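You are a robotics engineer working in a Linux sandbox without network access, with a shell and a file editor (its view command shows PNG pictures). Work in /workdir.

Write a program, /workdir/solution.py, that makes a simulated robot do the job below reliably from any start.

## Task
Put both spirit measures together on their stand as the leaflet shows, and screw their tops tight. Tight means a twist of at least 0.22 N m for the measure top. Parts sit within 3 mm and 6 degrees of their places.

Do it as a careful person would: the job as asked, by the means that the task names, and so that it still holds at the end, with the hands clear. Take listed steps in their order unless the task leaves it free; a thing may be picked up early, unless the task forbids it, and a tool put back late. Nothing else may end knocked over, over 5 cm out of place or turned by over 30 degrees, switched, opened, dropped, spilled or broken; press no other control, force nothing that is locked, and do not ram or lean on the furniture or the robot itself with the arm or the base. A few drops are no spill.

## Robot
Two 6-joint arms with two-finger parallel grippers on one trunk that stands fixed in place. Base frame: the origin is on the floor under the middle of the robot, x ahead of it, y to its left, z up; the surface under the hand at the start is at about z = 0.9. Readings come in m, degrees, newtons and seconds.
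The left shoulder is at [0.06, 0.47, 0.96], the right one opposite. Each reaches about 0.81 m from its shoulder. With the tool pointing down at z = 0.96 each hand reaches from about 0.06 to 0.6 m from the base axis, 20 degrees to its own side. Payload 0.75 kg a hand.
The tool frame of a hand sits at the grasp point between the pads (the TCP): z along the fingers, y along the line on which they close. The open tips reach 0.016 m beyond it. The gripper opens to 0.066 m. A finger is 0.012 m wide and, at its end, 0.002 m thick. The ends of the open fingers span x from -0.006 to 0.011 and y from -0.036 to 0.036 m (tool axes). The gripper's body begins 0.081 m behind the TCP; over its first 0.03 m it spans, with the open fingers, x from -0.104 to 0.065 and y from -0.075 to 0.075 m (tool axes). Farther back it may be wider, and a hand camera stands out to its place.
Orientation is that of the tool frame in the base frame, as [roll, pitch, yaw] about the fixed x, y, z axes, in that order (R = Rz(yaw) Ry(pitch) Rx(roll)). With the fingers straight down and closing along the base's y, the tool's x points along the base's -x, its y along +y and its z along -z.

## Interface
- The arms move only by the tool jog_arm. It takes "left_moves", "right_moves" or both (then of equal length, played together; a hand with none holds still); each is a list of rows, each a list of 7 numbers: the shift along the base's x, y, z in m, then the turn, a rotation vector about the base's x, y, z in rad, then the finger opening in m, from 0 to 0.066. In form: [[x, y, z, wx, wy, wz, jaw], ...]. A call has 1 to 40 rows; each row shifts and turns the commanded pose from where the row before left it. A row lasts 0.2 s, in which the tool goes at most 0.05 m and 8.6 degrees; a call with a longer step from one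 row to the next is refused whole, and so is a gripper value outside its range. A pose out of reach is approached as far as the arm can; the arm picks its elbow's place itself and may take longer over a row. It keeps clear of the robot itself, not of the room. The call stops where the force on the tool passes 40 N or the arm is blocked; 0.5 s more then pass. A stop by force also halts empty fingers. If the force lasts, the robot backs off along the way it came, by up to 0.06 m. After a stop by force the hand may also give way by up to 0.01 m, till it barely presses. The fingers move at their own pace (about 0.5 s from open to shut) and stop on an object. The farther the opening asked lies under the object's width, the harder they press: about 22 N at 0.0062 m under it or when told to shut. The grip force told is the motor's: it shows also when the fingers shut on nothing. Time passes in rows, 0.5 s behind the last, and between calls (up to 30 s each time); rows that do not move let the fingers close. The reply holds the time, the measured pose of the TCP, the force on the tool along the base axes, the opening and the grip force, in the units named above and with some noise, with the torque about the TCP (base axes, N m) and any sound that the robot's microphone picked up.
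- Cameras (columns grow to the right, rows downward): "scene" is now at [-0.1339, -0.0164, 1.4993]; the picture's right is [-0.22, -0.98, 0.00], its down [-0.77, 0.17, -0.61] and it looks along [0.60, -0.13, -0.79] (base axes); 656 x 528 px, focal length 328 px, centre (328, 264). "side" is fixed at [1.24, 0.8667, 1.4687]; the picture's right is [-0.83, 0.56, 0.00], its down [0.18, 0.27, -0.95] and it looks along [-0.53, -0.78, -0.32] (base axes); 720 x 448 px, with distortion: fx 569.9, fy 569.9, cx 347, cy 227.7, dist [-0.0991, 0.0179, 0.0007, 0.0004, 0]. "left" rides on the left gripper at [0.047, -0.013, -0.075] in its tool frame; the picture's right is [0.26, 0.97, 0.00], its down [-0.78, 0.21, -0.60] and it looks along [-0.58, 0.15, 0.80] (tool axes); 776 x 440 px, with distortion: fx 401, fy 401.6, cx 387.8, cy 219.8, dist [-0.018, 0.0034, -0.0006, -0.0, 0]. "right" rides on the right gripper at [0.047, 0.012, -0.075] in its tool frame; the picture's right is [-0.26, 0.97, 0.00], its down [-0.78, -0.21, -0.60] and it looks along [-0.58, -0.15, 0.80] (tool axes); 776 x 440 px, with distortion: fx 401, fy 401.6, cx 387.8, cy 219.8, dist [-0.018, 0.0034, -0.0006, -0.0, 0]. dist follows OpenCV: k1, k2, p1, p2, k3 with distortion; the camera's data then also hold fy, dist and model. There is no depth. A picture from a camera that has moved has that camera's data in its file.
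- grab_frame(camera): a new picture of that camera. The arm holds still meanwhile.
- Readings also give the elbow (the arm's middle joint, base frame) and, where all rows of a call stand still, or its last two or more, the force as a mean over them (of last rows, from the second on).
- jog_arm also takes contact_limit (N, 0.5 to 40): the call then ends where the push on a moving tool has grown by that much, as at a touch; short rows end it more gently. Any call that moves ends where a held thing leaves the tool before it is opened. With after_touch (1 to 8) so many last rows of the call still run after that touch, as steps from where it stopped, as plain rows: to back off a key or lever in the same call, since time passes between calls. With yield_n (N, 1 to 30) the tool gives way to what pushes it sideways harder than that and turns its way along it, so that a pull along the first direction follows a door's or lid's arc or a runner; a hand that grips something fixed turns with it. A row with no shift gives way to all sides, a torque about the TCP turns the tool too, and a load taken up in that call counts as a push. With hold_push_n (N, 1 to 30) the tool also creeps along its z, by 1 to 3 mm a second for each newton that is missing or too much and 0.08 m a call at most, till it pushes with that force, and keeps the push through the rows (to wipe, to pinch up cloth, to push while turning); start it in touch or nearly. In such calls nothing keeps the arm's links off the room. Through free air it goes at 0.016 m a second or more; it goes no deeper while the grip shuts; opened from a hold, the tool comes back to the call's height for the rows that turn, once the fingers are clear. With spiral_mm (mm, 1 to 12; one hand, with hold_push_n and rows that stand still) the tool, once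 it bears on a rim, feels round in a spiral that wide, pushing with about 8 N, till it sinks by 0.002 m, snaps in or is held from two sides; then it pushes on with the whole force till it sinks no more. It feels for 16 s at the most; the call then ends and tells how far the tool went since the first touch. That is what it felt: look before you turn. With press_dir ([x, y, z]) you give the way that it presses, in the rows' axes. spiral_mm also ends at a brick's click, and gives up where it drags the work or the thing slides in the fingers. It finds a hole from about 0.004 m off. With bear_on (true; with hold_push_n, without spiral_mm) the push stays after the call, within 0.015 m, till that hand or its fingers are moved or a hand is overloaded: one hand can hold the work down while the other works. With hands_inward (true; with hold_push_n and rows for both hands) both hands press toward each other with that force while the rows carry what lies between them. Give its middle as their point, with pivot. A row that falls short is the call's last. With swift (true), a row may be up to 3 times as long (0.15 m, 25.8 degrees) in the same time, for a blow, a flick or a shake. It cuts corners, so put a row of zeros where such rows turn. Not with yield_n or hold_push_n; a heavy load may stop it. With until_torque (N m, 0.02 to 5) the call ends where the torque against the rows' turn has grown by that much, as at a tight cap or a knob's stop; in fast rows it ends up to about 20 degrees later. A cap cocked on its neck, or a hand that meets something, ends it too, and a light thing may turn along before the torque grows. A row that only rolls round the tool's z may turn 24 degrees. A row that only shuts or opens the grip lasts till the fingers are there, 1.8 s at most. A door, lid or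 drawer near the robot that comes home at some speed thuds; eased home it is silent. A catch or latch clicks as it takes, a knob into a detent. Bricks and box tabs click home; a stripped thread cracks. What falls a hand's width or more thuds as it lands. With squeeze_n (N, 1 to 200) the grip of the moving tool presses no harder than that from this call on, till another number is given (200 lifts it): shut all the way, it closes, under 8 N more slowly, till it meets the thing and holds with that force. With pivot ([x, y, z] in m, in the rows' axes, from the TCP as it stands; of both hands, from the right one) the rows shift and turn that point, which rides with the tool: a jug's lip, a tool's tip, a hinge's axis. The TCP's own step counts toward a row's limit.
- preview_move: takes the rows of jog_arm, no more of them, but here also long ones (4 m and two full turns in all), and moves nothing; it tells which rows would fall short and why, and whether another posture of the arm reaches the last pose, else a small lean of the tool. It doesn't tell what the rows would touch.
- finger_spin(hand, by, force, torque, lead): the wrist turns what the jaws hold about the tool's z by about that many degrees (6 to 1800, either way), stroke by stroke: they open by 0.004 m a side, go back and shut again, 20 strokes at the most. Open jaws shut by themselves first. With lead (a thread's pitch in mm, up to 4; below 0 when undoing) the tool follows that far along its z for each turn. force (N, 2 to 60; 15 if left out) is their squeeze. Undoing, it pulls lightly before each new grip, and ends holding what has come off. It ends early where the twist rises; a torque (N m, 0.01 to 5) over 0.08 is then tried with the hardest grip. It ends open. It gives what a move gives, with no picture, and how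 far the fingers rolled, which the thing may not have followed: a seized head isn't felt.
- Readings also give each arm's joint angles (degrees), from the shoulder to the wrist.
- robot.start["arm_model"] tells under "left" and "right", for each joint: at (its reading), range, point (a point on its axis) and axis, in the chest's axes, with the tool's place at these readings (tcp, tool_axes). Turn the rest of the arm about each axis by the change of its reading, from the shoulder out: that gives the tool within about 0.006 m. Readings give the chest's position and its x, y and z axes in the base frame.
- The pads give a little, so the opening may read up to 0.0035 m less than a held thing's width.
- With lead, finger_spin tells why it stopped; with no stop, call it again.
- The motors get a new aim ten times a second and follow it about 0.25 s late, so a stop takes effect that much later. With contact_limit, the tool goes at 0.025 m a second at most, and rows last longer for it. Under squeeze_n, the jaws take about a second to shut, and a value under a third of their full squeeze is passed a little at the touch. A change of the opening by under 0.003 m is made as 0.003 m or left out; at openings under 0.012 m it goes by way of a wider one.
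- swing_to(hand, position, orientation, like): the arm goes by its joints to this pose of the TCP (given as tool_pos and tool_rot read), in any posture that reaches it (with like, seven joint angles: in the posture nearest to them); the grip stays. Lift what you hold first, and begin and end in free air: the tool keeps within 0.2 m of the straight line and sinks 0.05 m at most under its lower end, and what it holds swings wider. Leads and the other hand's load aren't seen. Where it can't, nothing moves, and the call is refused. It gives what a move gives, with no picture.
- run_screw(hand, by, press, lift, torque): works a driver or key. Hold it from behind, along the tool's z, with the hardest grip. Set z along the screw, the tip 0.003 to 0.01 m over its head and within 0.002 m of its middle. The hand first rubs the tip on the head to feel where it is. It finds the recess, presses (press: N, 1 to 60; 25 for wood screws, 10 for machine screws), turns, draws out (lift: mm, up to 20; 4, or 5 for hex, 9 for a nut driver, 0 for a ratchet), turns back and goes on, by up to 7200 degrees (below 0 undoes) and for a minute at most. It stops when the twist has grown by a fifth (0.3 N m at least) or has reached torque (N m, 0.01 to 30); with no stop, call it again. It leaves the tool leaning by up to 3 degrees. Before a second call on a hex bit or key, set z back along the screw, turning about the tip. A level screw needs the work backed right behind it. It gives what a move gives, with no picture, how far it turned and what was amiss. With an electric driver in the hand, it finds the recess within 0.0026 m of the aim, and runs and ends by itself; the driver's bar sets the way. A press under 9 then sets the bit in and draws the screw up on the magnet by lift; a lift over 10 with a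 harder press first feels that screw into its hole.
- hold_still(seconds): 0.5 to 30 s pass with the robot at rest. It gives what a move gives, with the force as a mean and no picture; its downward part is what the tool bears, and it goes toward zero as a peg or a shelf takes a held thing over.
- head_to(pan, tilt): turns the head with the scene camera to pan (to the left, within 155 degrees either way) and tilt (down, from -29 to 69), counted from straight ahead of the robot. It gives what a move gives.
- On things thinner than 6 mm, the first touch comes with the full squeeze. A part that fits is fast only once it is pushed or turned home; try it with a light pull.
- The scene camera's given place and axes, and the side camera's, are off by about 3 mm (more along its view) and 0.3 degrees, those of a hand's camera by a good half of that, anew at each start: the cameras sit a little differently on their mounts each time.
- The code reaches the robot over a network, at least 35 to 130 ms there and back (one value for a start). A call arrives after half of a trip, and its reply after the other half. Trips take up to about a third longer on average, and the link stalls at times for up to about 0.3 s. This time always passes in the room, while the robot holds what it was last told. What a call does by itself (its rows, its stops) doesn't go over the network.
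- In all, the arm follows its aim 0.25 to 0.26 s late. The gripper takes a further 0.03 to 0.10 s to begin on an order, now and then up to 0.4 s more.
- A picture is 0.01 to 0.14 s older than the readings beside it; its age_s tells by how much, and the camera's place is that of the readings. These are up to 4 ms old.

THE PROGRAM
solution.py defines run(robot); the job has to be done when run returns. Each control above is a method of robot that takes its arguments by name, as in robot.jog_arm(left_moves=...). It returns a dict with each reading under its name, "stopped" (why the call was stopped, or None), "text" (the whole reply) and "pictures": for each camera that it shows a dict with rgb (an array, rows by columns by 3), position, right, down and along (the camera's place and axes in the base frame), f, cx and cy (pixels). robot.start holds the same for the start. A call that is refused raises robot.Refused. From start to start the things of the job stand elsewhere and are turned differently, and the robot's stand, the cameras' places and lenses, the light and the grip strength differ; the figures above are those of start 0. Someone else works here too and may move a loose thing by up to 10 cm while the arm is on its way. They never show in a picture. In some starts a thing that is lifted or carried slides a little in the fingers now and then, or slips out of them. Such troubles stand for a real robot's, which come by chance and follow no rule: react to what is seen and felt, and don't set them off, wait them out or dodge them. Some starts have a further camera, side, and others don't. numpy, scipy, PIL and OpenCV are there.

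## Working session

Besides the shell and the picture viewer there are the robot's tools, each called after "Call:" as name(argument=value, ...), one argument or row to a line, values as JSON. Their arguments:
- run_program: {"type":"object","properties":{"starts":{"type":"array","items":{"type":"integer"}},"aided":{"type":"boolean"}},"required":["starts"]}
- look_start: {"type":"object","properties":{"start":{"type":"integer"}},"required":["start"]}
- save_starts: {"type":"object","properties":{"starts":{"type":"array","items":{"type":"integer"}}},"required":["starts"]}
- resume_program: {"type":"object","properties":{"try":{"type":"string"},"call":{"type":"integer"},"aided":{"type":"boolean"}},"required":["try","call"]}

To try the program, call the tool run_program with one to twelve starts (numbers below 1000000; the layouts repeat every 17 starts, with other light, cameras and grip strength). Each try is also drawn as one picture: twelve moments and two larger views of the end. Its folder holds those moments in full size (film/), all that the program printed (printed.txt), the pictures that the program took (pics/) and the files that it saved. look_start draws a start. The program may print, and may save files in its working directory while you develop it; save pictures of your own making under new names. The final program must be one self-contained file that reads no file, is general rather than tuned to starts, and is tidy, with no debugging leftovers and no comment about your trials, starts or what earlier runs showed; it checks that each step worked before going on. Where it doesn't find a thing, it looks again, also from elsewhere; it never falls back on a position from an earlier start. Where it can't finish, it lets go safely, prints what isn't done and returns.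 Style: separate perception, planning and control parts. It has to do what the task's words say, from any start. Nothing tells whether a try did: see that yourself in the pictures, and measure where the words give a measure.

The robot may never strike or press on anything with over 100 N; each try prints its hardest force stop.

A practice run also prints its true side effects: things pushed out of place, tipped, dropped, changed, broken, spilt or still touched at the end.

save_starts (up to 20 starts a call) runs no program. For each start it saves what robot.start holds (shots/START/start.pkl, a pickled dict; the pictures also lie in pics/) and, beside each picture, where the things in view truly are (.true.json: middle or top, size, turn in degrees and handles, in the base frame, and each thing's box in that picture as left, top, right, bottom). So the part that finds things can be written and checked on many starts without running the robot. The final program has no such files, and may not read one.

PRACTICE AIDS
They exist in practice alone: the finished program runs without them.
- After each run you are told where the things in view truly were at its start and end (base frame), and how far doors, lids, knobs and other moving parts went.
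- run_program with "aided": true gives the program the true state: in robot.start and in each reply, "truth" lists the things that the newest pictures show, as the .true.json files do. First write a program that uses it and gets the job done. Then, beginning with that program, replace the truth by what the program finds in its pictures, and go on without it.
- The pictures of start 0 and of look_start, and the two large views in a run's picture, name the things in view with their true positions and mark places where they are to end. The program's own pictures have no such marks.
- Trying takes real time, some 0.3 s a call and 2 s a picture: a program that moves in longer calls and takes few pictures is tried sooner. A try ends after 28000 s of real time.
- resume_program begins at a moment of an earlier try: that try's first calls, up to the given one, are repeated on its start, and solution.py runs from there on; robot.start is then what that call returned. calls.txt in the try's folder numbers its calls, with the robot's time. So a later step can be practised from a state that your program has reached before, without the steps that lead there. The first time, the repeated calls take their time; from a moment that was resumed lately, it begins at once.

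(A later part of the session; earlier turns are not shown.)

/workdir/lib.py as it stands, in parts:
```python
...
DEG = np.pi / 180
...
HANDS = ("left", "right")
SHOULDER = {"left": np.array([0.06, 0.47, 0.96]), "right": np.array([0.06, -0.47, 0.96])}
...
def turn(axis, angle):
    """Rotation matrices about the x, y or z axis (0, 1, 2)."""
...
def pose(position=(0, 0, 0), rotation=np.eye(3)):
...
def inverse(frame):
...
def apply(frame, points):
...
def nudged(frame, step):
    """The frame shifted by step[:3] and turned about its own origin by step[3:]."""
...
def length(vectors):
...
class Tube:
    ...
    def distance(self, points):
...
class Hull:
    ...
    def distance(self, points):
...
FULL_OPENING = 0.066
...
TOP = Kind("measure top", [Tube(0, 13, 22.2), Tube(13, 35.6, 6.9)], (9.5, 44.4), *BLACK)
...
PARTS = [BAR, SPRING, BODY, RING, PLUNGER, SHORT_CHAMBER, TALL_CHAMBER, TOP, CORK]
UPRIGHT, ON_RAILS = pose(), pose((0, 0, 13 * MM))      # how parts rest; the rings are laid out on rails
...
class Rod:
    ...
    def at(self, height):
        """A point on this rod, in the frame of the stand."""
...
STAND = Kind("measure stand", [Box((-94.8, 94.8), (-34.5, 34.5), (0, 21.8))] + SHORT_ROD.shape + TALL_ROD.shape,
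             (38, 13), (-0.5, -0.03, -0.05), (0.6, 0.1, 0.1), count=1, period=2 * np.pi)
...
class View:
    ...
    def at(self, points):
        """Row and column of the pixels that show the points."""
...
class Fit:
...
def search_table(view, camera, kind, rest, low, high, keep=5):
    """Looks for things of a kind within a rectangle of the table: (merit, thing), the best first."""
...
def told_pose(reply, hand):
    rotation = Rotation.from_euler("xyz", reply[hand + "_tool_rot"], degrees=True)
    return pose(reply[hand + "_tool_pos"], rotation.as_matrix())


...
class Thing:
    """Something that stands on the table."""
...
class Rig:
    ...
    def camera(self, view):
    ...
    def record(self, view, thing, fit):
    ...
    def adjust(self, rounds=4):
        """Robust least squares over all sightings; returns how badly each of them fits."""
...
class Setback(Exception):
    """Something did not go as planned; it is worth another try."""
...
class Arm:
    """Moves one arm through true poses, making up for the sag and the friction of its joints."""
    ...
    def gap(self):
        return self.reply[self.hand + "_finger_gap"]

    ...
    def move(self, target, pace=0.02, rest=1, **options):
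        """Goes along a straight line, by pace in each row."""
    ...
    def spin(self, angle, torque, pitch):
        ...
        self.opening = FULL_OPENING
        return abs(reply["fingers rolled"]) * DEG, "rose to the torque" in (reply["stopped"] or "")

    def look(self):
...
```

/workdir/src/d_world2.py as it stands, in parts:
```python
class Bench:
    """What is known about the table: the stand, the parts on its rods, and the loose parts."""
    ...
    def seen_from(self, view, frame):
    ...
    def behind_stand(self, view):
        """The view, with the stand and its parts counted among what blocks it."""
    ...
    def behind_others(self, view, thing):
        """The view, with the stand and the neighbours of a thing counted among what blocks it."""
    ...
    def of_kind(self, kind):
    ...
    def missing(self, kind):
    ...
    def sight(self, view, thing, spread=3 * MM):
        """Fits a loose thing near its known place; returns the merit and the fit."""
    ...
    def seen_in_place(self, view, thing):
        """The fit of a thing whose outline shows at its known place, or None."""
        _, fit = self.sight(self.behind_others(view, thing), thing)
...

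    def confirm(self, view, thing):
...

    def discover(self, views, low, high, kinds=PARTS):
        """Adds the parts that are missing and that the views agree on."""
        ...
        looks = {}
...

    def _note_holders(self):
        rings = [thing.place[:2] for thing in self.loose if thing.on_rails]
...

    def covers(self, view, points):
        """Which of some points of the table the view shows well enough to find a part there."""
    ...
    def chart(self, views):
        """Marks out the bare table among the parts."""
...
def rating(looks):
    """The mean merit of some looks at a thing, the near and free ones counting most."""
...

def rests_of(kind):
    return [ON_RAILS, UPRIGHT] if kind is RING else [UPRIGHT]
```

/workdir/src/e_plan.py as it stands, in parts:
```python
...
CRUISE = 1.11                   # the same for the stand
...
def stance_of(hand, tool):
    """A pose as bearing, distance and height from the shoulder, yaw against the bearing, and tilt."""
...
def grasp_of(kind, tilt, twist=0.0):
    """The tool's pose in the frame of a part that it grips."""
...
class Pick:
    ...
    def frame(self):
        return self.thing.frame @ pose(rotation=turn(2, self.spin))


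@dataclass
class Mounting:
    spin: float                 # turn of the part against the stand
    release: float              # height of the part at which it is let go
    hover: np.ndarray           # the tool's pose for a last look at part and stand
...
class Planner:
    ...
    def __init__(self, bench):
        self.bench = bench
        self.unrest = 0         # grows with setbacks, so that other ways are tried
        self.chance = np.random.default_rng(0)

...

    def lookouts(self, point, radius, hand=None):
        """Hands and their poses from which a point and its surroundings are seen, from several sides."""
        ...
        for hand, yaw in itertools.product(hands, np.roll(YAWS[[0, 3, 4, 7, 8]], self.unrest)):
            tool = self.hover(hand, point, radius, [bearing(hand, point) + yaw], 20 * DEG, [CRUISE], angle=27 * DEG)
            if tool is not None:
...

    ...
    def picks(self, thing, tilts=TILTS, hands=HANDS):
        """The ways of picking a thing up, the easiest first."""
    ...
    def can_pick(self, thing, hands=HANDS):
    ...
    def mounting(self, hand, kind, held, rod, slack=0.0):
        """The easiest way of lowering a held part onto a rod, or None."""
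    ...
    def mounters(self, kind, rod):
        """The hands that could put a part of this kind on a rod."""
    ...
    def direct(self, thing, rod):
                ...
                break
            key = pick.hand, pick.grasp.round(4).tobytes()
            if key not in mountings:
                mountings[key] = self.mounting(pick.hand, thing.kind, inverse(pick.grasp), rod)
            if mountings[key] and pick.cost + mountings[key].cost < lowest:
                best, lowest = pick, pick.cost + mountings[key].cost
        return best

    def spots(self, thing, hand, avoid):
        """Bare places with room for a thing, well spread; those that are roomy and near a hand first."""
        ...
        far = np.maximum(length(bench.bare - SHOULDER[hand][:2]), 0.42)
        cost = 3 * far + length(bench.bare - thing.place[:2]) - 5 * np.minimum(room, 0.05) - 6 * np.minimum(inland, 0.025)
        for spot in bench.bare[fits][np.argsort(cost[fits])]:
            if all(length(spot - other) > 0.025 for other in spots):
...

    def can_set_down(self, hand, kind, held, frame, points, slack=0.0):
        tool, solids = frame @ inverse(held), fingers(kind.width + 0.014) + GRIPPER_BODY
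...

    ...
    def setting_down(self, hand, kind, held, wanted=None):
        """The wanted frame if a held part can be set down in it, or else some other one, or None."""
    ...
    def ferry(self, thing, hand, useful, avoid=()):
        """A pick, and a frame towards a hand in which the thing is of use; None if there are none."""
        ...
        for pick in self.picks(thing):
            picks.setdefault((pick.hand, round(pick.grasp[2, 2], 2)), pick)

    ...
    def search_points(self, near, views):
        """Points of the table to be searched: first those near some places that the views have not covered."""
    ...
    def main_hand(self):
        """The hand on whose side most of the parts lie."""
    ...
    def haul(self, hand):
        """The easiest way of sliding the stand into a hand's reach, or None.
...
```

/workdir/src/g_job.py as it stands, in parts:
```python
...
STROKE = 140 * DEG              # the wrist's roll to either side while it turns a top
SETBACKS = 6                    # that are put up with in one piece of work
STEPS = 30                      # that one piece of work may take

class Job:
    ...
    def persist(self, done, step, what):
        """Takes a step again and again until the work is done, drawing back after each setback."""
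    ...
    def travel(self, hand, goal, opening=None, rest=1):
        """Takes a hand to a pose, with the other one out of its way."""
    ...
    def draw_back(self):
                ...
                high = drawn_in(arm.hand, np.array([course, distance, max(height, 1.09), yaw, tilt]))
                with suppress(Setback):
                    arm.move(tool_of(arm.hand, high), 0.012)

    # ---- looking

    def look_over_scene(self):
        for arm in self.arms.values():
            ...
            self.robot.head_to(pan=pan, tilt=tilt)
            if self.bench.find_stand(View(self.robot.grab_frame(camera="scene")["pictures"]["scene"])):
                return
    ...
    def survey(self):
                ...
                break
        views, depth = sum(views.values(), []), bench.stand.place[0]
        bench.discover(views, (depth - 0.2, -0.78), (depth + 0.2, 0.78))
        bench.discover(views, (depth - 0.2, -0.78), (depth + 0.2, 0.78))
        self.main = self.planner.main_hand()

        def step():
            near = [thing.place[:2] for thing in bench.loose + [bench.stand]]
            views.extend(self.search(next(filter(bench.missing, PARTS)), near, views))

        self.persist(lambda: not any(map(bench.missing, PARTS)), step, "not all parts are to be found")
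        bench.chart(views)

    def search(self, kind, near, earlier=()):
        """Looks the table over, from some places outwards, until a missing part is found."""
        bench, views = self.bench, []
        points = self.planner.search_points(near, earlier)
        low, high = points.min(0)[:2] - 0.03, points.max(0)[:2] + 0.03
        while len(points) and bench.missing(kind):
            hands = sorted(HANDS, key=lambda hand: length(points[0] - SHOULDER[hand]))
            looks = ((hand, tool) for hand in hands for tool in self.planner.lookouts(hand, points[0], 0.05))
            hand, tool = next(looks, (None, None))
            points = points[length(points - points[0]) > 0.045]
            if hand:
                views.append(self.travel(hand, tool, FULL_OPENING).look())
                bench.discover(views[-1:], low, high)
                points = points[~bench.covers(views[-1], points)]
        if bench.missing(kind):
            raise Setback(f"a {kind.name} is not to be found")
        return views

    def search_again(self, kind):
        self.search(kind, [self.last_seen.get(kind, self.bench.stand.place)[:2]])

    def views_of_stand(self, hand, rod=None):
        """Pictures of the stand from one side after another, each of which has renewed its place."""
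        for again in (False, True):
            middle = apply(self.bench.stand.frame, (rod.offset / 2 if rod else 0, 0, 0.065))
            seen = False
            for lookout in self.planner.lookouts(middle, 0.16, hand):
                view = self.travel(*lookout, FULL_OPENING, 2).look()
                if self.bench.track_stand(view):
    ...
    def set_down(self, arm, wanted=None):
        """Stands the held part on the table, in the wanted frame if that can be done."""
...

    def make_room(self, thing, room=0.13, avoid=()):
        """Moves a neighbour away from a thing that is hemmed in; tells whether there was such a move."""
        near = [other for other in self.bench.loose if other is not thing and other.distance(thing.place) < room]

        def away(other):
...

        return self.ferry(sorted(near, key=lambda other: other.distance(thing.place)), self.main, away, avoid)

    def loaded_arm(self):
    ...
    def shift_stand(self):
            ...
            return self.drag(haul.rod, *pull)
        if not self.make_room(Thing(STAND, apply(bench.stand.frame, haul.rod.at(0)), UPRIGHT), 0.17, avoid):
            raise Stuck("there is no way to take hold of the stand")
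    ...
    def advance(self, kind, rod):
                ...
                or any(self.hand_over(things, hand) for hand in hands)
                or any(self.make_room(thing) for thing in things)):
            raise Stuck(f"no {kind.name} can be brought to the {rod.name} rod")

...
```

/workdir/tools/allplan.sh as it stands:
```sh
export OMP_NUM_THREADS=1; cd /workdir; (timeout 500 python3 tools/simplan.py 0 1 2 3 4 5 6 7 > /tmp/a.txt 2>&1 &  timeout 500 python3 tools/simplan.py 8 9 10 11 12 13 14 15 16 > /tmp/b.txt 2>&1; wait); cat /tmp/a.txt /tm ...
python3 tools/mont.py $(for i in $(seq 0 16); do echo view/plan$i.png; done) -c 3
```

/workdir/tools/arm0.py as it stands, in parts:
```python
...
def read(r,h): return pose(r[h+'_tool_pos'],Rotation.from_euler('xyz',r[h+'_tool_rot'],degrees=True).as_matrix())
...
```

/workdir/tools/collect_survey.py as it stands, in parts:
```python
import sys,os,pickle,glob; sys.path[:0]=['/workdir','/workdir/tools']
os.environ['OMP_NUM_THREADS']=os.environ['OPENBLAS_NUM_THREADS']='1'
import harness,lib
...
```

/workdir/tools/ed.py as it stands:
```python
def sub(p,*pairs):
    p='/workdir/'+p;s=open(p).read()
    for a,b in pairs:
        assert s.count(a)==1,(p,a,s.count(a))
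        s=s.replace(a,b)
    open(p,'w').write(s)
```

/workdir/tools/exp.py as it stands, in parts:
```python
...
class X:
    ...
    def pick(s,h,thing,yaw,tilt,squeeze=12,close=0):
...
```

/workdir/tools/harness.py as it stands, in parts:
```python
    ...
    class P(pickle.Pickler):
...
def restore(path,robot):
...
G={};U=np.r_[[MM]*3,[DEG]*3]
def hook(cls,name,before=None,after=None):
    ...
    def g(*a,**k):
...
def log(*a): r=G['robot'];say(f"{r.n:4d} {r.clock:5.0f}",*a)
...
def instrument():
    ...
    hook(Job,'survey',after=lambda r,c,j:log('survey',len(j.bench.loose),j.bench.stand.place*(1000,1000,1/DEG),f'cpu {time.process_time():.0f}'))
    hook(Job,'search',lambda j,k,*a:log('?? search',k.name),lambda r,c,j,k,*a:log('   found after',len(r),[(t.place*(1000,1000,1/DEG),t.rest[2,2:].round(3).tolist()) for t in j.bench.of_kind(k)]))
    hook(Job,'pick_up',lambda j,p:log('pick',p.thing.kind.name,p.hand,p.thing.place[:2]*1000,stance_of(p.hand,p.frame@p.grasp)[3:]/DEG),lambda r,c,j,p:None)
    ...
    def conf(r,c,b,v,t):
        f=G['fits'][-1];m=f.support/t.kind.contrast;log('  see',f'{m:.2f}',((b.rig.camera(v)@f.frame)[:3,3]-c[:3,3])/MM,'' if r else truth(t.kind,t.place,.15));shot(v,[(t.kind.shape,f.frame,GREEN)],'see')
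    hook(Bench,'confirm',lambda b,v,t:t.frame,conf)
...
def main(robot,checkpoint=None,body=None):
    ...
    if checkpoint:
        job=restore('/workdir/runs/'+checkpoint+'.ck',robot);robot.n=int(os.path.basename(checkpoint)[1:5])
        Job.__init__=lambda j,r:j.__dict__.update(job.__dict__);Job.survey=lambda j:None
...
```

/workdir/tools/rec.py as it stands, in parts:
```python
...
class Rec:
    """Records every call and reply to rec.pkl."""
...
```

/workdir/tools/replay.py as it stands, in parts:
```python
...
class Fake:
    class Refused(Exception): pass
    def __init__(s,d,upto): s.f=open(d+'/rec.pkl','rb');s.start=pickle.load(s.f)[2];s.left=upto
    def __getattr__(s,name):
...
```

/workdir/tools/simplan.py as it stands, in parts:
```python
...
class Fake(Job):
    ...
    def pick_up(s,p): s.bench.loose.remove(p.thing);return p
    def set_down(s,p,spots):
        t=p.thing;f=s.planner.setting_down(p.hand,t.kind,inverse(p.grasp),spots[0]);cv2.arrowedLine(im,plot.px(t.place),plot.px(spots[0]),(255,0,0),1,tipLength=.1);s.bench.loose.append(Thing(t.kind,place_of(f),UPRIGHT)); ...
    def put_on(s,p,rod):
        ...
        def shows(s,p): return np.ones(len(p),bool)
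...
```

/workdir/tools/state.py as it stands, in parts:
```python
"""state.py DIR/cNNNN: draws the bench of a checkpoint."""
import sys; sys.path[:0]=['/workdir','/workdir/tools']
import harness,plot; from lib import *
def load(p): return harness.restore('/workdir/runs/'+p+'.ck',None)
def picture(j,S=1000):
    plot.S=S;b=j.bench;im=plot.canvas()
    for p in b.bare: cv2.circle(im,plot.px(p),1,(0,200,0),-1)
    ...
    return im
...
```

```bash
cd /workdir; python3 - <<'E'
import sys; sys.path.insert(0,'tools')
from ed import sub
s=open('src/d_world2.py').read()
a=s.index("    def discover(self");b=s.index("    def _note_holders(self")
s=s[:a]+'''    def discover(self, views, low, high, needed=0.8):
        """Adds the missing parts that the views agree on; returns those that they leave in doubt."""
        views = [self.behind_stand(view) for view in views]
        finds = [find for view in views for kind in PARTS if self.missing(kind) for rest in rests_of(kind)
                 for find in search_table(view, self.rig.camera(view), kind, rest, low, high) if find[0] > 0.55]
        looks = {}
        for _, thing in sorted(finds, key=lambda find: -find[0]):
            if not any(other.kind is thing.kind and other.rest is thing.rest and other.distance(thing.place) < 0.012
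                       for other in looks):
                looks[thing] = []
        for view, thing in itertools.product(views, looks):
            frame = self.seen_from(view, thing.frame)
            if length(frame[:3, 3]) < 0.55 and view.shows(apply(frame, thing.kind.skin)).mean() > 0.5:
                looks[thing].append((view, *self.sight(view, thing)))
        ranked = sorted(looks, key=lambda thing: -rating(looks[thing]))
        for thing in ranked:
            if rating(looks[thing]) > needed and self.lacks(thing):
                self.loose.append(thing)
                for view, merit, fit in looks[thing]:
                    if merit > 0.7:
                        self.rig.record(view, thing, fit)
        self.rig.adjust(5)
        self.span = max([self.span] + [abs(thing.place[1]) + 0.065 for thing in self.loose])
        self._note_holders()
        return [thing for thing in ranked if rating(looks[thing]) > 0.5 and self.lacks(thing)]

    def lacks(self, thing):
        """Whether such a part is missing, and its place is not taken."""
        room = min(thing.kind.radius, 0.02) - 0.005
        return self.missing(thing.kind) and all(other.distance(thing.place) > min(other.kind.radius, 0.02) + room
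                                                for other in self.loose)

'''+s[b:]
open('src/d_world2.py','w').write(s)
sub('src/d_world2.py',
('''        """The fit of a thing whose outline shows at its known place, or None."""
        _, fit = self.sight(self.behind_others(view, thing), thing)
        return fit if fit.support > 0.66 * thing.kind.contrast and fit.share > 0.3 else None
''','''        """The fit of a thing whose outline shows at its known place, better than a lookalike's; or None."""
        view = self.behind_others(view, thing)
        rivals = [Thing(kind, thing.place, thing.rest) for kind in lookalikes(thing.kind)]
        fit, *others = [self.sight(view, guess)[1] for guess in [thing] + rivals]
        needed = max([0.6] + [other.support / rival.kind.contrast - 0.15 for rival, other in zip(rivals, others)])
        return fit if fit.support > needed * thing.kind.contrast and fit.share > 0.3 else None
'''),
('''def rests_of(kind):''','''def lookalikes(kind):
    return [other for other in PARTS if other is not kind and not other.period
            and length(np.subtract(other.colour, kind.colour) / kind.spread) < 3]


def rests_of(kind):'''))
sub('src/e_plan.py',("def lookouts(self, point, radius, hand=None):","def lookouts(self, point, radius, hand=None, heights=(CRUISE,)):"),
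("20 * DEG, [CRUISE], angle=27 * DEG)","20 * DEG, heights, angle=27 * DEG)"))
s=open('src/g_job.py').read()
a=s.index("        views, depth = sum(");b=s.index("    def search_again(self")
s=s[:a]+'''        views, depth = sum(views.values(), []), bench.stand.place[0]
        area = (depth - 0.2, -0.78), (depth + 0.2, 0.78)
        bench.discover(views, *area)    # with these parts as marks, the rest are found more surely
        self.find_parts(views, *area)
        self.main = self.planner.main_hand()

        def step():
            near = [thing.place[:2] for thing in bench.loose + [bench.stand]]
            views.extend(self.search(next(filter(bench.missing, PARTS)), near, views))

        self.persist(lambda: not any(map(bench.missing, PARTS)), step, "not all parts are to be found")
        bench.chart(views)

    def look_at(self, point, heights):
        """A picture of a point of the table, or None if no hand can get one."""
        lookout = next(self.planner.lookouts(point, 0.05, heights=heights), None)
        return lookout and self.travel(*lookout, FULL_OPENING, 2).look()

    def find_parts(self, views, low, high):
        """Notes the parts that some views show, and looks from close by at what they leave in doubt."""
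        bench, checked = self.bench, []
        for thing in bench.discover(views, low, high):
            if bench.lacks(thing) and all(thing.distance(place) > 0.03 for place in checked) and len(checked) < 8:
                checked.append(thing.place)
                with suppress(Setback):
                    view = self.look_at(thing.frame[:3, 3], (1.05, CRUISE))
                    if view:
                        needed = max(0.72 - 0.04 * self.planner.unrest, 0.6)
                        bench.discover([view], thing.place[:2] - 0.05, thing.place[:2] + 0.05, needed)

    def search(self, kind, near, earlier=()):
        """Looks the table over, from some places outwards, until a missing part is found."""
        bench, views = self.bench, []
        points = self.planner.search_points(near, earlier)
        low, high = points.min(0)[:2] - 0.03, points.max(0)[:2] + 0.03
        while len(points) and bench.missing(kind):
            view = self.look_at(points[0], (CRUISE,))
            points = points[length(points - points[0]) > 0.045]
            if view:
                views.append(view)
                self.find_parts([view], low, high)
                points = points[~bench.covers(view, points)]
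        if bench.missing(kind):
            raise Setback(f"a {kind.name} is not to be found")
        return views

'''+s[b:]
open('src/g_job.py','w').write(s)
sub('src/g_job.py',('''                with suppress(Setback):
                    view = self.look_at(thing.frame[:3, 3], (1.05, CRUISE))
                    if view:
                        needed = max(0.72 - 0.04 * self.planner.unrest, 0.6)
                        bench.discover([view], thing.place[:2] - 0.05, thing.place[:2] + 0.05, needed)
''','''                view = self.look_at(thing.frame[:3, 3], (1.05, CRUISE))
                if view:
                    needed = max(0.72 - 0.04 * self.planner.unrest, 0.6)
                    bench.discover([view], thing.place[:2] - 0.05, thing.place[:2] + 0.05, needed)
'''),
('''        self.find_parts(views, *area)
''','''        with suppress(Setback):
            self.find_parts(views, *area)
'''))
sub('tools/simplan.py',("def set_down(s,p,spots):\n        t=p.thing;f=s.planner.setting_down(p.hand,t.kind,inverse(p.grasp),spots[0]);","def set_down(s,p,w):\n        t=p.thing;f=s.planner.setting_down(p.hand,t.kind,inverse(p.grasp),w);spots=[f[:2,3]];"))
sub('tools/harness.py',("f=G['fits'][-1];m=f.support/t.kind.contrast;log('  see',f'{m:.2f}',","L=lookalikes(t.kind);F=G['fits'][-1-len(L):];f=F[0];m=f.support/t.kind.contrast;log('  see',f'{m:.2f}',*[f'({o.support/k.contrast:.2f})' for o,k in zip(F[1:],L)],"),
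("    hook(Job,'search',","    hook(Bench,'discover',lambda b,*a:len(b.loose),lambda r,c,b,v,*a:log('  discover',len(v),[t.kind.name for t in b.loose[c:]] if len(b.loose)-c<4 else len(b.loose)-c,'doubt',[(t.kind.name,t.place[:2]*1000) for t in r[:3]]))\n    hook(Job,'search',"))
E
sh tools/build.sh; cat > /tmp/t4.py <<'E'
import sys,glob,os; sys.path[:0]=['/workdir','/workdir/tools']
import harness; from lib import *; import lib
from collections import defaultdict
R=defaultdict(list);rng=np.random.default_rng(0)
for f in sorted(glob.glob('/tmp/col/029*/confirm_*.ck')):
    (b,v,t),tr=harness.restore(f,None)
    for u in b.loose:
        fr=b.seen_from(v,u.frame)
        if length(fr[:3,3])>.3 or v.shows(apply(fr,u.kind.skin)).mean()<.5: continue
        v2=b.behind_others(v,u);sc=lambda g:b.sight(v2,g)[1].support/g.kind.contrast
        own=sc(u);riv=max([sc(Thing(k,u.place,u.rest)) for k in lookalikes(u.kind)]+[0])
        R[u.kind.name+(' target' if u is t else '')].append((own,riv))
for k,L in R.items(): L=np.array(L);print(k,len(L),'own',np.sort(L[:,0])[:5].round(2),'med',np.median(L[:,0]).round(2),'margin',np.sort(L[:,0]-L[:,1])[:4].round(2))
E
python3 /tmp/t4.py; sh tools/allplan.sh 2>&1 | cut -c1-200
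```

```text
push bar target 43 own [0.8 0.9 0.9 0.9 0.9] med 1.0 margin [0.4 0.6 0.6 0.6]
spring 27 own [0.8 0.9 0.9 0.9 0.9] med 0.96 margin [0.1 0.2 0.2 0.2]
push bar 6 own [0.9 0.9 1.  1.  1.1] med 1.0 margin [0.5 0.6 0.6 0.7]
plunger 16 own [0.8 0.8 0.9 0.9 0.9] med 0.92 margin [0.1 0.2 0.2 0.3]
short chamber 6 own [1.  1.  1.1 1.1 1.3] med 1.08 margin [-0.   0.   0.   0.3]
tall chamber 6 own [1.  1.2 1.2 1.2 1.2] med 1.21 margin [0.2 0.5 0.5 0.5]
measure top 3 own [0.9 0.9 1. ] med 0.94 margin [0.5 0.6 0.6]
0 L30 fr fr Dr120@89 R30 R10 R30 R10 R10 R10 R10 R10 fl R10 fl R10 R10 R0 fr R0 R20 R10 13s
1 L20^3 fr fr fr Dl120@60 Dr120@99 R30 fl R10 fl R30 R10 R20 R10 R10 fl R20 fl R20 fl R10 R10 R0 R0 R20 R10 18s
2 L30 fr Dr110@92 fl R30 R10 fl R30 R10 R10 R10 R10 fl R10 fl R10 R35 R10 R0 R0 R10 R20 16s
3 L35 fr fr fr fr fr Dl90@62 Dr120@160 Dr120@96 Dr40@87 fl R30 R35 fl R30 R20 R20 R20 R0 R10 fl R10 fl R10 R10 R0 fr R0 R10 R20 24s
4 L30 fr fr Dr120@104 Dr80@95 R20^3 fl R10 fl R30 R10 R10 R10 R10 R35 fl R10 fl R10 R10 R0 fr R0 R10 R10 16s
5 L30 fr Dr120@93 Dr40@99 fr R30 R10 fl R30 R10 R10 R10 R10 fl R10 fl R10 fl R10 R10 R0 - R10 R30 26s
6 L20^3 fr Dr120@167 Dr100@110 fl R30 fl R10 fl R30 R10 - R10 R10 R10 fl R10 fl R10 R10 R0 R0 R10 R10 22s
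7 L30 fr Dr120@105 Dr30@91 - L35 fl R30 R10 R0 R10 R10 fl R10 fl R10 fl R10 R30 R0 R0 R10 R10 16s
8 L30 fr fr Dr120@95 Dr80@98 R20^3 R30 fl R30 R10 R10 R10 R10 R10 fl R10 fl R10 R30 R0 R0 R30 R10 11s
9 L20^3 fr fr fr Dr120@92 Dr60@87 R30 fl R10 fl R30 R10 R10 R10 R10 R20 fl R10 fl R10 R10 R0 R0 R30 R35 20s
10 L20^3 fr Dr120@89 Dr50@98 R30 L35 fl R30 R10 R10 R10 R10 R10 R30 L35 R10 R0 R0 R20 R20 10s
11 L30 fr fr Dr120@98 Dr120@79 R30 R10 fl R30 R20 R10 R10 R10 R10 fl R10 fl R10 R10 R0 fr R0 R20 R20 12s
12 L20^3 fr fr Dl120@69 Dr120@88 fr R30 fl R10 fl R30 R10 R10 R10 R10 R30 fl R10 fl R20 R10 R0 - R10 R10 18s
13 L20^3 fr fr Dl120@88 Dr120@100 R30 L35 fl R30 R10 R20 R10 R10 L35 fl R20 R10 R10 R0 - R20 R10 14s
14 L20^3 fr Dr120@101 Dr50@94 R30 L35 fl R30 R10 R0 R10 fr R10 fl R10 fl R10 fl R20 R10 R0 - R10 R20 26s
15 L30 fr fr fr fr fr fr Dl30@83 Dl120@83 Dr120@88 Dr70@87 R20^3 fl R10 fl R30 R10 R10 R10 R10 R10 fl R10 fl R10 R10 fr R0 - R10 R20 27s
16 L20^3 fr fr Dr120@99 Dr30@94 R30 R10 R30 R10 R10 R10 R10 fl R10 fl R10 fl R10 R10 R0 - R20 R30 17s
```

```bash
cd /workdir; cat > tools/mock.py <<'E'
"""mock.py CK [seed p]: runs the whole Job on an ideal robot with faked perception (with failures of chance p), to catch crashes."""
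import sys,os,pickle; sys.path[:0]=['/workdir','/workdir/tools']
os.environ['OMP_NUM_THREADS']=os.environ['OPENBLAS_NUM_THREADS']='1'
import harness,lib; from lib import *
ck=sys.argv[1];seed=int(sys.argv[2]) if len(sys.argv)>2 else 0;p=float(sys.argv[3]) if len(sys.argv)>3 else 0
rng=np.random.default_rng(seed);bad=lambda k=1:rng.random()<p*k
start=pickle.load(open('/workdir/runs/'+ck.split('/')[0]+'/rec.pkl','rb'))[2]
W={'width':.013,'turned':0};lost=[]
class Mock:
    class Refused(Exception): pass
    def __init__(s): s.start=start;s.t=0;s.pose=None
    def reply(s,**k):
        r={'clock':s.t,'stopped':None,'text':'','pictures':{}}
        for h in HANDS: r[h+'_tool_pos']=s.pose[h][:3,3];r[h+'_tool_rot']=Rotation.from_matrix(s.pose[h][:3,:3]).as_euler('xyz',degrees=True);r[h+'_finger_gap']=s.gap[h]
        return r|k
    def jog_arm(s,**k):
        for h in HANDS:
            rows=k.get(h+'_moves',[]);assert len(rows)<=40
            for r in rows:
                r=np.array(r);assert length(r[:3])<=.05 and length(r[3:6])<=8.6*DEG and 0<=r[6]<=.066,r
                s.pose[h]=nudged(s.pose[h],r[:6]);s.t+=.2
                s.gap[h]=r[6] or (W['width'] if s.gap[h] and not bad(.02) else 0)
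        s.t+=.6
        return s.reply(stopped='mock stop' if bad(.1) else None)
    def grab_frame(s,camera): return s.reply(pictures={camera:start['pictures'][camera]})
    def head_to(s,**k): return s.reply()
    def hold_still(s,**k): return s.reply()
    def finger_spin(s,hand,by,**k):
        assert 6<=by<=1800;by=min(by,1120-W['turned']);W['turned']+=by;s.pose[hand]=s.pose[hand]@pose(rotation=turn(2,by*DEG));s.gap[hand]=.052;s.t+=15
        return s.reply(stopped='rose to the torque' if W['turned']>=1119 else None)|{'fingers rolled':by}
m=Mock()
def init(j):
    if m.pose is None: m.pose={h:a.command.copy() for h,a in j.arms.items()};m.gap={h:.066 for h in HANDS}
    for a in j.arms.values(): a.reply=m.reply();a.slack*=0
Arm.PLAY=Arm.PLAY*0
def pk(j,pick):
    W['width']=pick.thing.kind.width*pick.thing.kind.squash-.001;W['thing']=pick.thing
    if pick.thing.kind is TOP: W['turned']=0
harness.hook(Job,'pick_up',pk);harness.hook(Job,'drag',lambda *a:W.update(width=.012));harness.hook(Job,'work',init)
fit=Fit(pose((0,0,.1)),np.zeros((6,7)),1,1);harness.G['fits']=[fit]*4;harness.overlay=lambda *a,**k:0;harness.save=lambda *a:0
def confirm(b,v,t):
    if bad(): b.loose.remove(t);return False
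    return True
def discover(b,views,low,high,needed=.8):
    t=W.get('thing')
    if t and b.missing(t.kind) and not t.rod and not bad(4): b.loose.append(t)
    elif t and b.missing(t.kind) and t.rod: b.loose.append(Thing(t.kind,np.r_[b.bare[rng.integers(len(b.bare))],0],UPRIGHT))
    return [Thing(t.kind,t.place+(.02,0,0),UPRIGHT)] if t and b.missing(t.kind) else []
Bench.confirm=confirm;Bench.discover=discover;Bench.review=lambda *a:bad();Bench.sight_held=lambda b,v,k,h:nudged(h,rng.normal(size=6)*[.001,.0002,.001,.005,.02,.01])
Bench.stand_in_place=lambda *a:not bad();Bench.track_stand=lambda *a:not bad();Bench.find_stand=lambda *a:True
Bench.sight_mounted=lambda b,v,k,r:(np.float64(.3 if bad(2) else 1),pose((0,0,.01 if bad(3) else 0)))
Bench.covers=lambda b,v,pts:length(pts-pts[:1])<.1 if len(pts) else np.zeros(0,bool)
d=f'/tmp/mock{seed}';os.makedirs(d,exist_ok=True);os.chdir(d);open('log.txt','w')
harness.Rec.note=lambda *a:0
harness.main(m,ck);print(ck,seed,m.t.__round__(),'s',sum('!!' in l for l in open('log.txt')),'setbacks')
E
(python3 tools/mock.py 029_start120/c0029 0 0 & python3 tools/mock.py 029_start122/c0232 1 0; wait; python3 tools/mock.py 029_start123/c0029 2 .05 & python3 tools/mock.py 029_start124/c0029 3 .08; wait) 2>&1 | cut -c1-200; grep -h -A30 Traceback /tmp/mock*/log.txt | tail -40
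```

```text
Both measures are put together and their tops are tight.
029_start120/c0029 0 1043 s 0 setbacks
Cannot finish: no push bar can be brought to the 50 ml rod
Not done: push bar on the 50 ml rod, spring on the 25 ml rod, spring on the 50 ml rod, valve body on the 25 ml rod, valve body on the 50 ml rod, seal ring on the 25 ml rod, seal ring on the 50 ml rod,
029_start122/c0232 1 92 s 1 setbacks
Cannot finish: the plunger does not go onto the 50 ml rod
Not done: plunger on the 50 ml rod, short chamber on the 25 ml rod, tall chamber on the 50 ml rod, measure top on the 25 ml rod, measure top on the 50 ml rod, cork collar on the 25 ml rod, cork collar
029_start124/c0029 3 736 s 20 setbacks
Both measures are put together and their tops are tight.
029_start123/c0029 2 1202 s 15 setbacks
```

```bash
cd /workdir; grep -vE 'see|held' /tmp/mock1/log.txt | tail -12 | cut -c1-150; echo; grep -vE 'see|held|discover|draw back' /tmp/mock3/log.txt | tail -22 | cut -c1-150
```

```text
 248    27   down [500.  20.]
 248    27 pick push bar right [500.  20.] [ 2.3 35. ]
 262    55   let go z -0.5 gap 23.0
 264    57   down [ 480. -110.]
 264    57 pick push bar right [ 480. -110.] [-23.9  10. ]
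 278    77   rim 126 [0. 0. 4.] -> [ 0.  0. -9.]
 280    82   rim 52 [-0.  0.  4.] -> [-0.  0. -9.]
 281    83   let go [-0.   0.  30.5] gap 23.0
 285    90   seat 1.00 [0. 0. 0. 0. 0. 0.] []
 285    90 == push bar 50 ml
 285    90 !! Stuck advance no push bar can be brought to the 50 ml rod
 286    92 end cpu 28

 382   607 !! Setback set_down something has been moved near the hand
 388   617   let go z -0.5 gap 12.8
 390   619   down [380. 210.]
 395   630 pick plunger left [380. 210.] [ 0. 35.]
 398   638 !! Setback pick_up the part is not where it was
 400   641 ?? search plunger
 404   646    found after 1 [(array([380., 210., -39.]), [1.0, 0.0])]
 404   646 pick plunger left [380. 210.] [-15.1  35. ]
 417   665   let go z -0.5 gap 0.0
 419   667   down [ 320. -140.]
 422   679 pick plunger right [ 320. -140.] [ 0. 10.]
 426   684 !! Setback pick_up the part is not where it was
 428   688 ?? search plunger
 430   692    found after 1 [(array([ 320. , -140. ,  -66.9]), [1.0, 0.0])]
 432   694 pick plunger right [ 320. -140.] [-15.  10.]
 446   716   rim 152 [ 0. -0.  4.] -> [ 0. -0. -9.]
 447   719   let go [ 0.  -0.  78.5] gap 12.8
 451   727   seat 1.00 [ 0.  0. 10.  0.  0.  0.] []
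 452   731 !! stop mock stop
 452   731 !! Setback advance mock stop
 454   733 !! Stuck mount the plunger does not go onto the 50 ml rod
 455   736 end cpu 23
```

```bash
cd /workdir; cat > /tmp/t5.py <<'E'
import sys; sys.path[:0]=['/workdir','/workdir/tools']
import state; from lib import *
j=state.load('029_start122/c0232');b=j.bench;P=j.planner
t=max(b.of_kind(BAR),key=lambda t:t.place[1]);b.loose.remove(min(b.of_kind(BAR),key=lambda t:t.place[1]));b.stacks[SHORT_ROD].append(BAR)
print(t.place,b.span,[(p.hand,(stance_of(p.hand,p.frame@p.grasp)[3:]/DEG)) for p in P.picks(t)])
print(P.mounters(BAR,TALL_ROD),[[ (round(tw/DEG),round(ti/DEG)) for tw in TWISTS for ti in TILTS if P.mounting('right',BAR,inverse(grasp_of(BAR,ti,tw)),r)] for r in RODS])
print(P.ferry(t,'right',lambda t:P.can_pick(t,['right'])) is not None)
E
python3 /tmp/t5.py
```

```text
[ 0.5  0.5 -0. ] 0.605 [('left', array([-4.8, 10. ])), ('left', array([13.2, 10. ])), ('left', array([-22.7,  10. ])), ('left', array([13.1,  0. ])), ('left', array([31.1, 10. ])), ('left', array([-22.8,  20. ])), ('left', array([-4.7,  0. ])), ('left', array([-4.8, 20. ])), ('left', array([13.3, 30. ])), ('left', array([13.2, 20. ])), ('left', array([-22.6,   0. ])), ('left', array([-40.7,  10. ])), ('left', array([31.3, 20. ])), ('left', array([31.,  0.])), ('left', array([31.4, 30. ])), ('left', array([-4.8, 30. ])), ('left', array([-22.9,  30. ])), ('left', array([-4.8, 35. ])), ('left', array([13.3, 35. ])), ('left', array([31.4, 35. ])), ('left', array([-40.5,   0. ])), ('left', array([-22.9,  35. ])), ('left', array([139.1,  10. ])), ('left', array([139.3,  20. ])), ('left', array([-148.7,   10. ])), ('left', array([157.2,  10. ])), ('left', array([139.,   0.])), ('left', array([-148.6,    0. ])), ('left', array([157.2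,  20. ])), ('left', array([157.1,   0. ])), ('left', array([139.4,  30. ])), ('left', array([139.5,  35. ])), ('left', array([157.3,  30. ]))]
['right'] [[(0, 10), (18, 10), (-18, 10), (36, 10), (36, 20), (36, 30), (36, 35), (-36, 10)], [(0, 30), (0, 35), (18, 30), (18, 35), (-18, 30), (-18, 35), (36, 30), (36, 35), (-36, 30), (-36, 35)]]
False
```

```bash
cd /workdir; cat >> /tmp/t5.py <<'E'
def useful(t): r=P.can_pick(t,['right']);print((t.place*(100,100,1/DEG)).round(),end=' ');return r
P.ferry(t,'right',useful);print();print([tuple((s*100).round().astype(int).tolist()) for s in P.spots(t,'right',())])
E
python3 /tmp/t5.py | tail -2 | cut -c1-1200
```

```text
[ 53.   1. -44.] [ 54.   4. -42.] [ 54.   4. -12.] [ 54.   4. -72.] [ 54.   4. -42.] [ 54.   7. -40.] [ 54.   7. -10.] [ 54.   7. -70.] [ 54.   7. -40.] [ 54.   7. -10.] [ 54.  10. -56.] [54. 10. -8.] [54. 10. -8.] [ 51.   9. -88.] [ 55.  13. -53.] [ 55.  13. -23.] [ 55.  13. -83.] [55. 13. -5.] [55. 13. 25.] [ 57.   6. -39.] [57.  6. -9.] [ 57.   6. -69.] [ 57.   6. -39.] [ 53.  15. -82.] [ 53.  15. -82.] [53. 15.  8.] [  53.   15. -112.] [53. 15. 26.] [ 52.  12. -55.] [ 57.   9. -37.] [57.  9. -7.] [ 57.   9. -67.] [ 57.   9. -37.] [57.  9. -7.] [ 56.  16. -50.] [ 56.  16. -20.] [ 56.  16. -80.] [56. 16. 28.] [56. 16. 28.] [ 54.  18. -79.] [ 56.  20. -46.] [ 56.  20. -46.] [ 54.  25. -13.] [  54.   25. -103.] [ 56.  23. -44.] [ 56.  23. -14.] [  56.   23. -104.] [ 56.  23. -14.] [  56.   23. -104.] [ 56.  27. -10.] [ 56.  27. -70.] [56. 27. 20.] [  56.   27. -100.] [56. 27.  8.] [ 56.  33. -34.] [56. 33. -4.] [ 56.  33. -64.] [ 56.  33. -94.] [ 56.  33. -16.] 
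[(48, -11), (49, -8), (51, -11), (52, -8), (54, -12), (53, -25), (52, -5), (54, -22), (56, -19), (56, -14), (55, -9), (51, -14), (53, -2), (49, -5), (55, -6), (57, -11), (54, -16), (53, 1), (58, -17), (56, -3), (50, -2), (50, 2), (56, 0), (54, 4), (58, -37), (54, 7), (59, -14), (58, -8), (54, 10), (59, -34), (57, 3), (58, -5), (51, 9), (55, 13), (59, -20), (57, 6), (53, 15), (52, 12), (57, 9), (56, 16), (54, 18), (56, 20), (54, 25), (56, 23), (56, 27), (56, 33)]
```

```bash
cd /workdir; python3 - <<'E'
import sys; sys.path.insert(0,'tools')
from ed import sub
sub('src/e_plan.py',("picks.setdefault((pick.hand, round(pick.grasp[2, 2], 2)), pick)","picks.setdefault(pick.style, pick)"),
("""        return self.thing.frame @ pose(rotation=turn(2, self.spin))
""","""        return self.thing.frame @ pose(rotation=turn(2, self.spin))

    @property
    def style(self):
        \"\"\"What is the same for all picks that leave the thing sitting in a hand in the same way.\"\"\"
        return self.hand, self.grasp.round(4).tobytes()
"""),
("""            key = pick.hand, pick.grasp.round(4).tobytes()
            if key not in mountings:
                mountings[key] = self.mounting(pick.hand, thing.kind, inverse(pick.grasp), rod)
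            if mountings[key] and pick.cost + mountings[key].cost < lowest:
                best, lowest = pick, pick.cost + mountings[key].cost
""","""            if pick.style not in mountings:
                mountings[pick.style] = self.mounting(pick.hand, thing.kind, inverse(pick.grasp), rod)
            mounting = mountings[pick.style]
            if mounting and pick.cost + mounting.cost < lowest:
                best, lowest = pick, pick.cost + mounting.cost
"""),
("""        cost = 3 * far + length(bench.bare - thing.place[:2]) - 5 * np.minimum(room, 0.05) - 6 * np.minimum(inland, 0.025)
""","""        cost = (3 * far + length(bench.bare - thing.place[:2]) - 5 * np.minimum(room, 0.05)
                - 6 * np.minimum(inland, 0.025) + 0.25 * (length(bench.bare - self.meeting_place()) < 0.09))
"""),
("""    def can_set_down(self""","""    def meeting_place(self):
        \"\"\"The point of the table that both hands reach best.\"\"\"
        inland = self.bench.bare[cKDTree(self.bench.unknown).query(self.bench.bare)[0] > 0.035]
        return inland[np.max([length(inland - SHOULDER[hand][:2]) for hand in HANDS], 0).argmin()]

    def can_set_down(self"""))
sub('src/g_job.py',("SETBACKS = 6 ","SETBACKS = 10"),("STEPS = 30 ","STEPS = 40 "),
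("""                or any(self.make_room(thing) for thing in things)):
""","""                or any(self.make_room(thing.place, thing) for thing in things if not planner.can_pick(thing))
                or self.make_room(planner.meeting_place())
                or any(self.make_room(thing.place, thing) for thing in things)):
"""),
('''    def make_room(self, thing, room=0.13, avoid=()):
        """Moves a neighbour away from a thing that is hemmed in; tells whether there was such a move."""
        near = [other for other in self.bench.loose if other is not thing and other.distance(thing.place) < room]

        def away(other):
            return other.distance(thing.place) > room and self.planner.can_pick(other)

        return self.ferry(sorted(near, key=lambda other: other.distance(thing.place)), self.main, away, avoid)
''','''    def make_room(self, point, but=None, room=0.13, avoid=()):
        """Moves a thing away from near a point; tells whether there was such a move."""
        near = [thing for thing in self.bench.loose if thing is not but and thing.distance(point) < room]

        def away(thing):
            return thing.distance(point) > room and self.planner.can_pick(thing)

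        return self.ferry(sorted(near, key=lambda thing: thing.distance(point)), self.main, away, avoid)
'''),
("self.make_room(Thing(STAND, apply(bench.stand.frame, haul.rod.at(0)), UPRIGHT), 0.17, avoid)","self.make_room(apply(bench.stand.frame, haul.rod.at(0)), None, 0.17, avoid)"))
E
sh tools/build.sh; (python3 tools/mock.py 029_start122/c0029 0 0 & python3 tools/mock.py 029_start122/c0232 1 0; wait) 2>&1 | cut -c1-200; grep -E 'pick|down|!!' /tmp/mock1/log.txt | head -14; tail -1 /tmp/mock1/log.txt;  sh tools/allplan.sh 2>&1 | cut -c1-200
```

```text
Both measures are put together and their tops are tight.
029_start122/c0029 0 1111 s 0 setbacks
Both measures are put together and their tops are tight.
029_start122/c0232 1 938 s 0 setbacks
 232     0 pick push bar left [539.9 249.8] [66.8 30. ]
 248    29   down [500.  20.]
 248    29 pick push bar right [500.  20.] [-21.8  35. ]
 270    80 pick push bar left [518.  498.6] [31.4 35. ]
 286   107   down [530.  10.]
 286   107 pick push bar right [530.  10.] [18.1 35. ]
 308   157 pick spring right [472.2  62.2] [ 0. 35.]
 329   191 pick spring left [474.8 119.3] [ 0. 10.]
 345   213   down [440.  90.]
 345   213 pick spring right [440.  90.] [ 0. 35.]
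 367   258 pick valve body right [ 568.9 -432. ] [ 0. 10.]
 386   288 pick valve body right [ 629.8 -436.4] [ 0. 20.]
 405   320 pick seal ring right [ 529.5 -321.6] [58.4 10. ]
 425   351 pick seal ring right [ 511.2 -394.5] [66.4 10. ]
 681   938 end cpu 31
0 L30 fr fr Dr120@89 R30 R10 R30 R10 R10 R10 R10 R10 fl R10 fl R10 R10 R0 fr R0 R20 R10 20s
1 L20^3 fr fr fr Dl120@60 Dr120@99 R30 fl R10 fl R30 R10 R20 R10 R10 fl R10 fl R10 fl R20 R10 R0 R0 R20 R10 24s
2 L30 fr Dr110@92 fl R30 R10 fl R30 R10 R10 R10 R10 fl R10 fl R10 R35 R10 R0 R0 R10 R20 17s
3 L35 fr fr fr fr fr Dl90@62 Dr120@160 Dr120@96 Dr40@87 fl R35 R35 fl R35 R20 R20 R20 R0 R10 fl R35 fl R35 R10 R0 fr R0 R10 R20 30s
4 L30 fr fr Dr120@104 Dr80@95 R20^3 fl R10 fl R30 R10 R10 R10 R10 R35 fl R10 fl R10 R10 R0 fr R0 R10 R10 23s
5 L30 fr Dr120@93 Dr40@89 fr R30 R10 fl R30 R10 R10 R10 R10 fl R10 fl R20 fl R10 R10 R0 - R10 R30 15s
6 L20^3 fr Dr120@167 Dr100@110 fl R30 fl R10 fl R30 R10 - R10 R10 R10 fl R10 fl R20 R10 R0 R0 R10 R10 17s
7 L30 fr Dr120@105 Dr30@91 - L35 fl R30 R10 R0 R10 R10 fl R10 fl R10 fl R10 R30 R0 R0 R10 R10 11s
8 L30 fr fr Dr120@95 Dr80@98 R20^3 R30 fl R30 R10 R10 R10 R10 R10 fl R10 fl R10 R30 R0 R0 R30 R10 17s
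9 L20^3 fr fr fr Dr120@92 Dr60@87 R30 fl R10 fl R30 R10 R10 R10 R10 R20 fl R10 fl R20 R10 R0 R0 R30 R35 25s
10 L20^3 fr Dr120@89 Dr50@98 R30 L35 fl R30 R10 R10 R10 R10 R10 R30 L35 R10 R0 R0 R20 R20 11s
11 L30 fr fr Dr120@98 Dr120@79 R30 R10 fl R30 R20 R10 R10 R10 R10 fl R10 fl R10 R10 R0 fr R0 R20 R20 17s
12 L20^3 fr fr Dl120@69 Dr120@88 fr R30 fl R10 fl R30 R10 R10 R10 R10 R30 fl R20 fl R20 R10 R0 - R10 R10 24s
13 L20^3 fr fr Dl120@88 Dr120@100 R30 L35 fl R30 R10 R20 R10 R10 L35 fl R20 R10 R10 R0 - R20 R10 19s
14 L20^3 fr Dr120@101 Dr50@94 R30 L35 fl R30 R10 R0 R10 fr R10 fl R10 fl R10 fl R20 R10 R0 - R10 R20 14s
15 L30 fr fr fr fr fr fr Dl30@83 Dl120@83 Dr120@88 Dr70@95 fr fr R10^6 fl R30 fl R30 R10 R35 R10 R10 R10 fl R10 fl R20 R10 fr R0 - R10 R20 38s
16 L20^3 fr fr Dr120@99 Dr30@94 R30 R10 R30 R10 R10 R10 R10 fl R10 fl R10 fl R10 R10 R0 - R20 R30 13s
```

```bash
cd /workdir; cp -r src src_030
```

```text
(no output)
```

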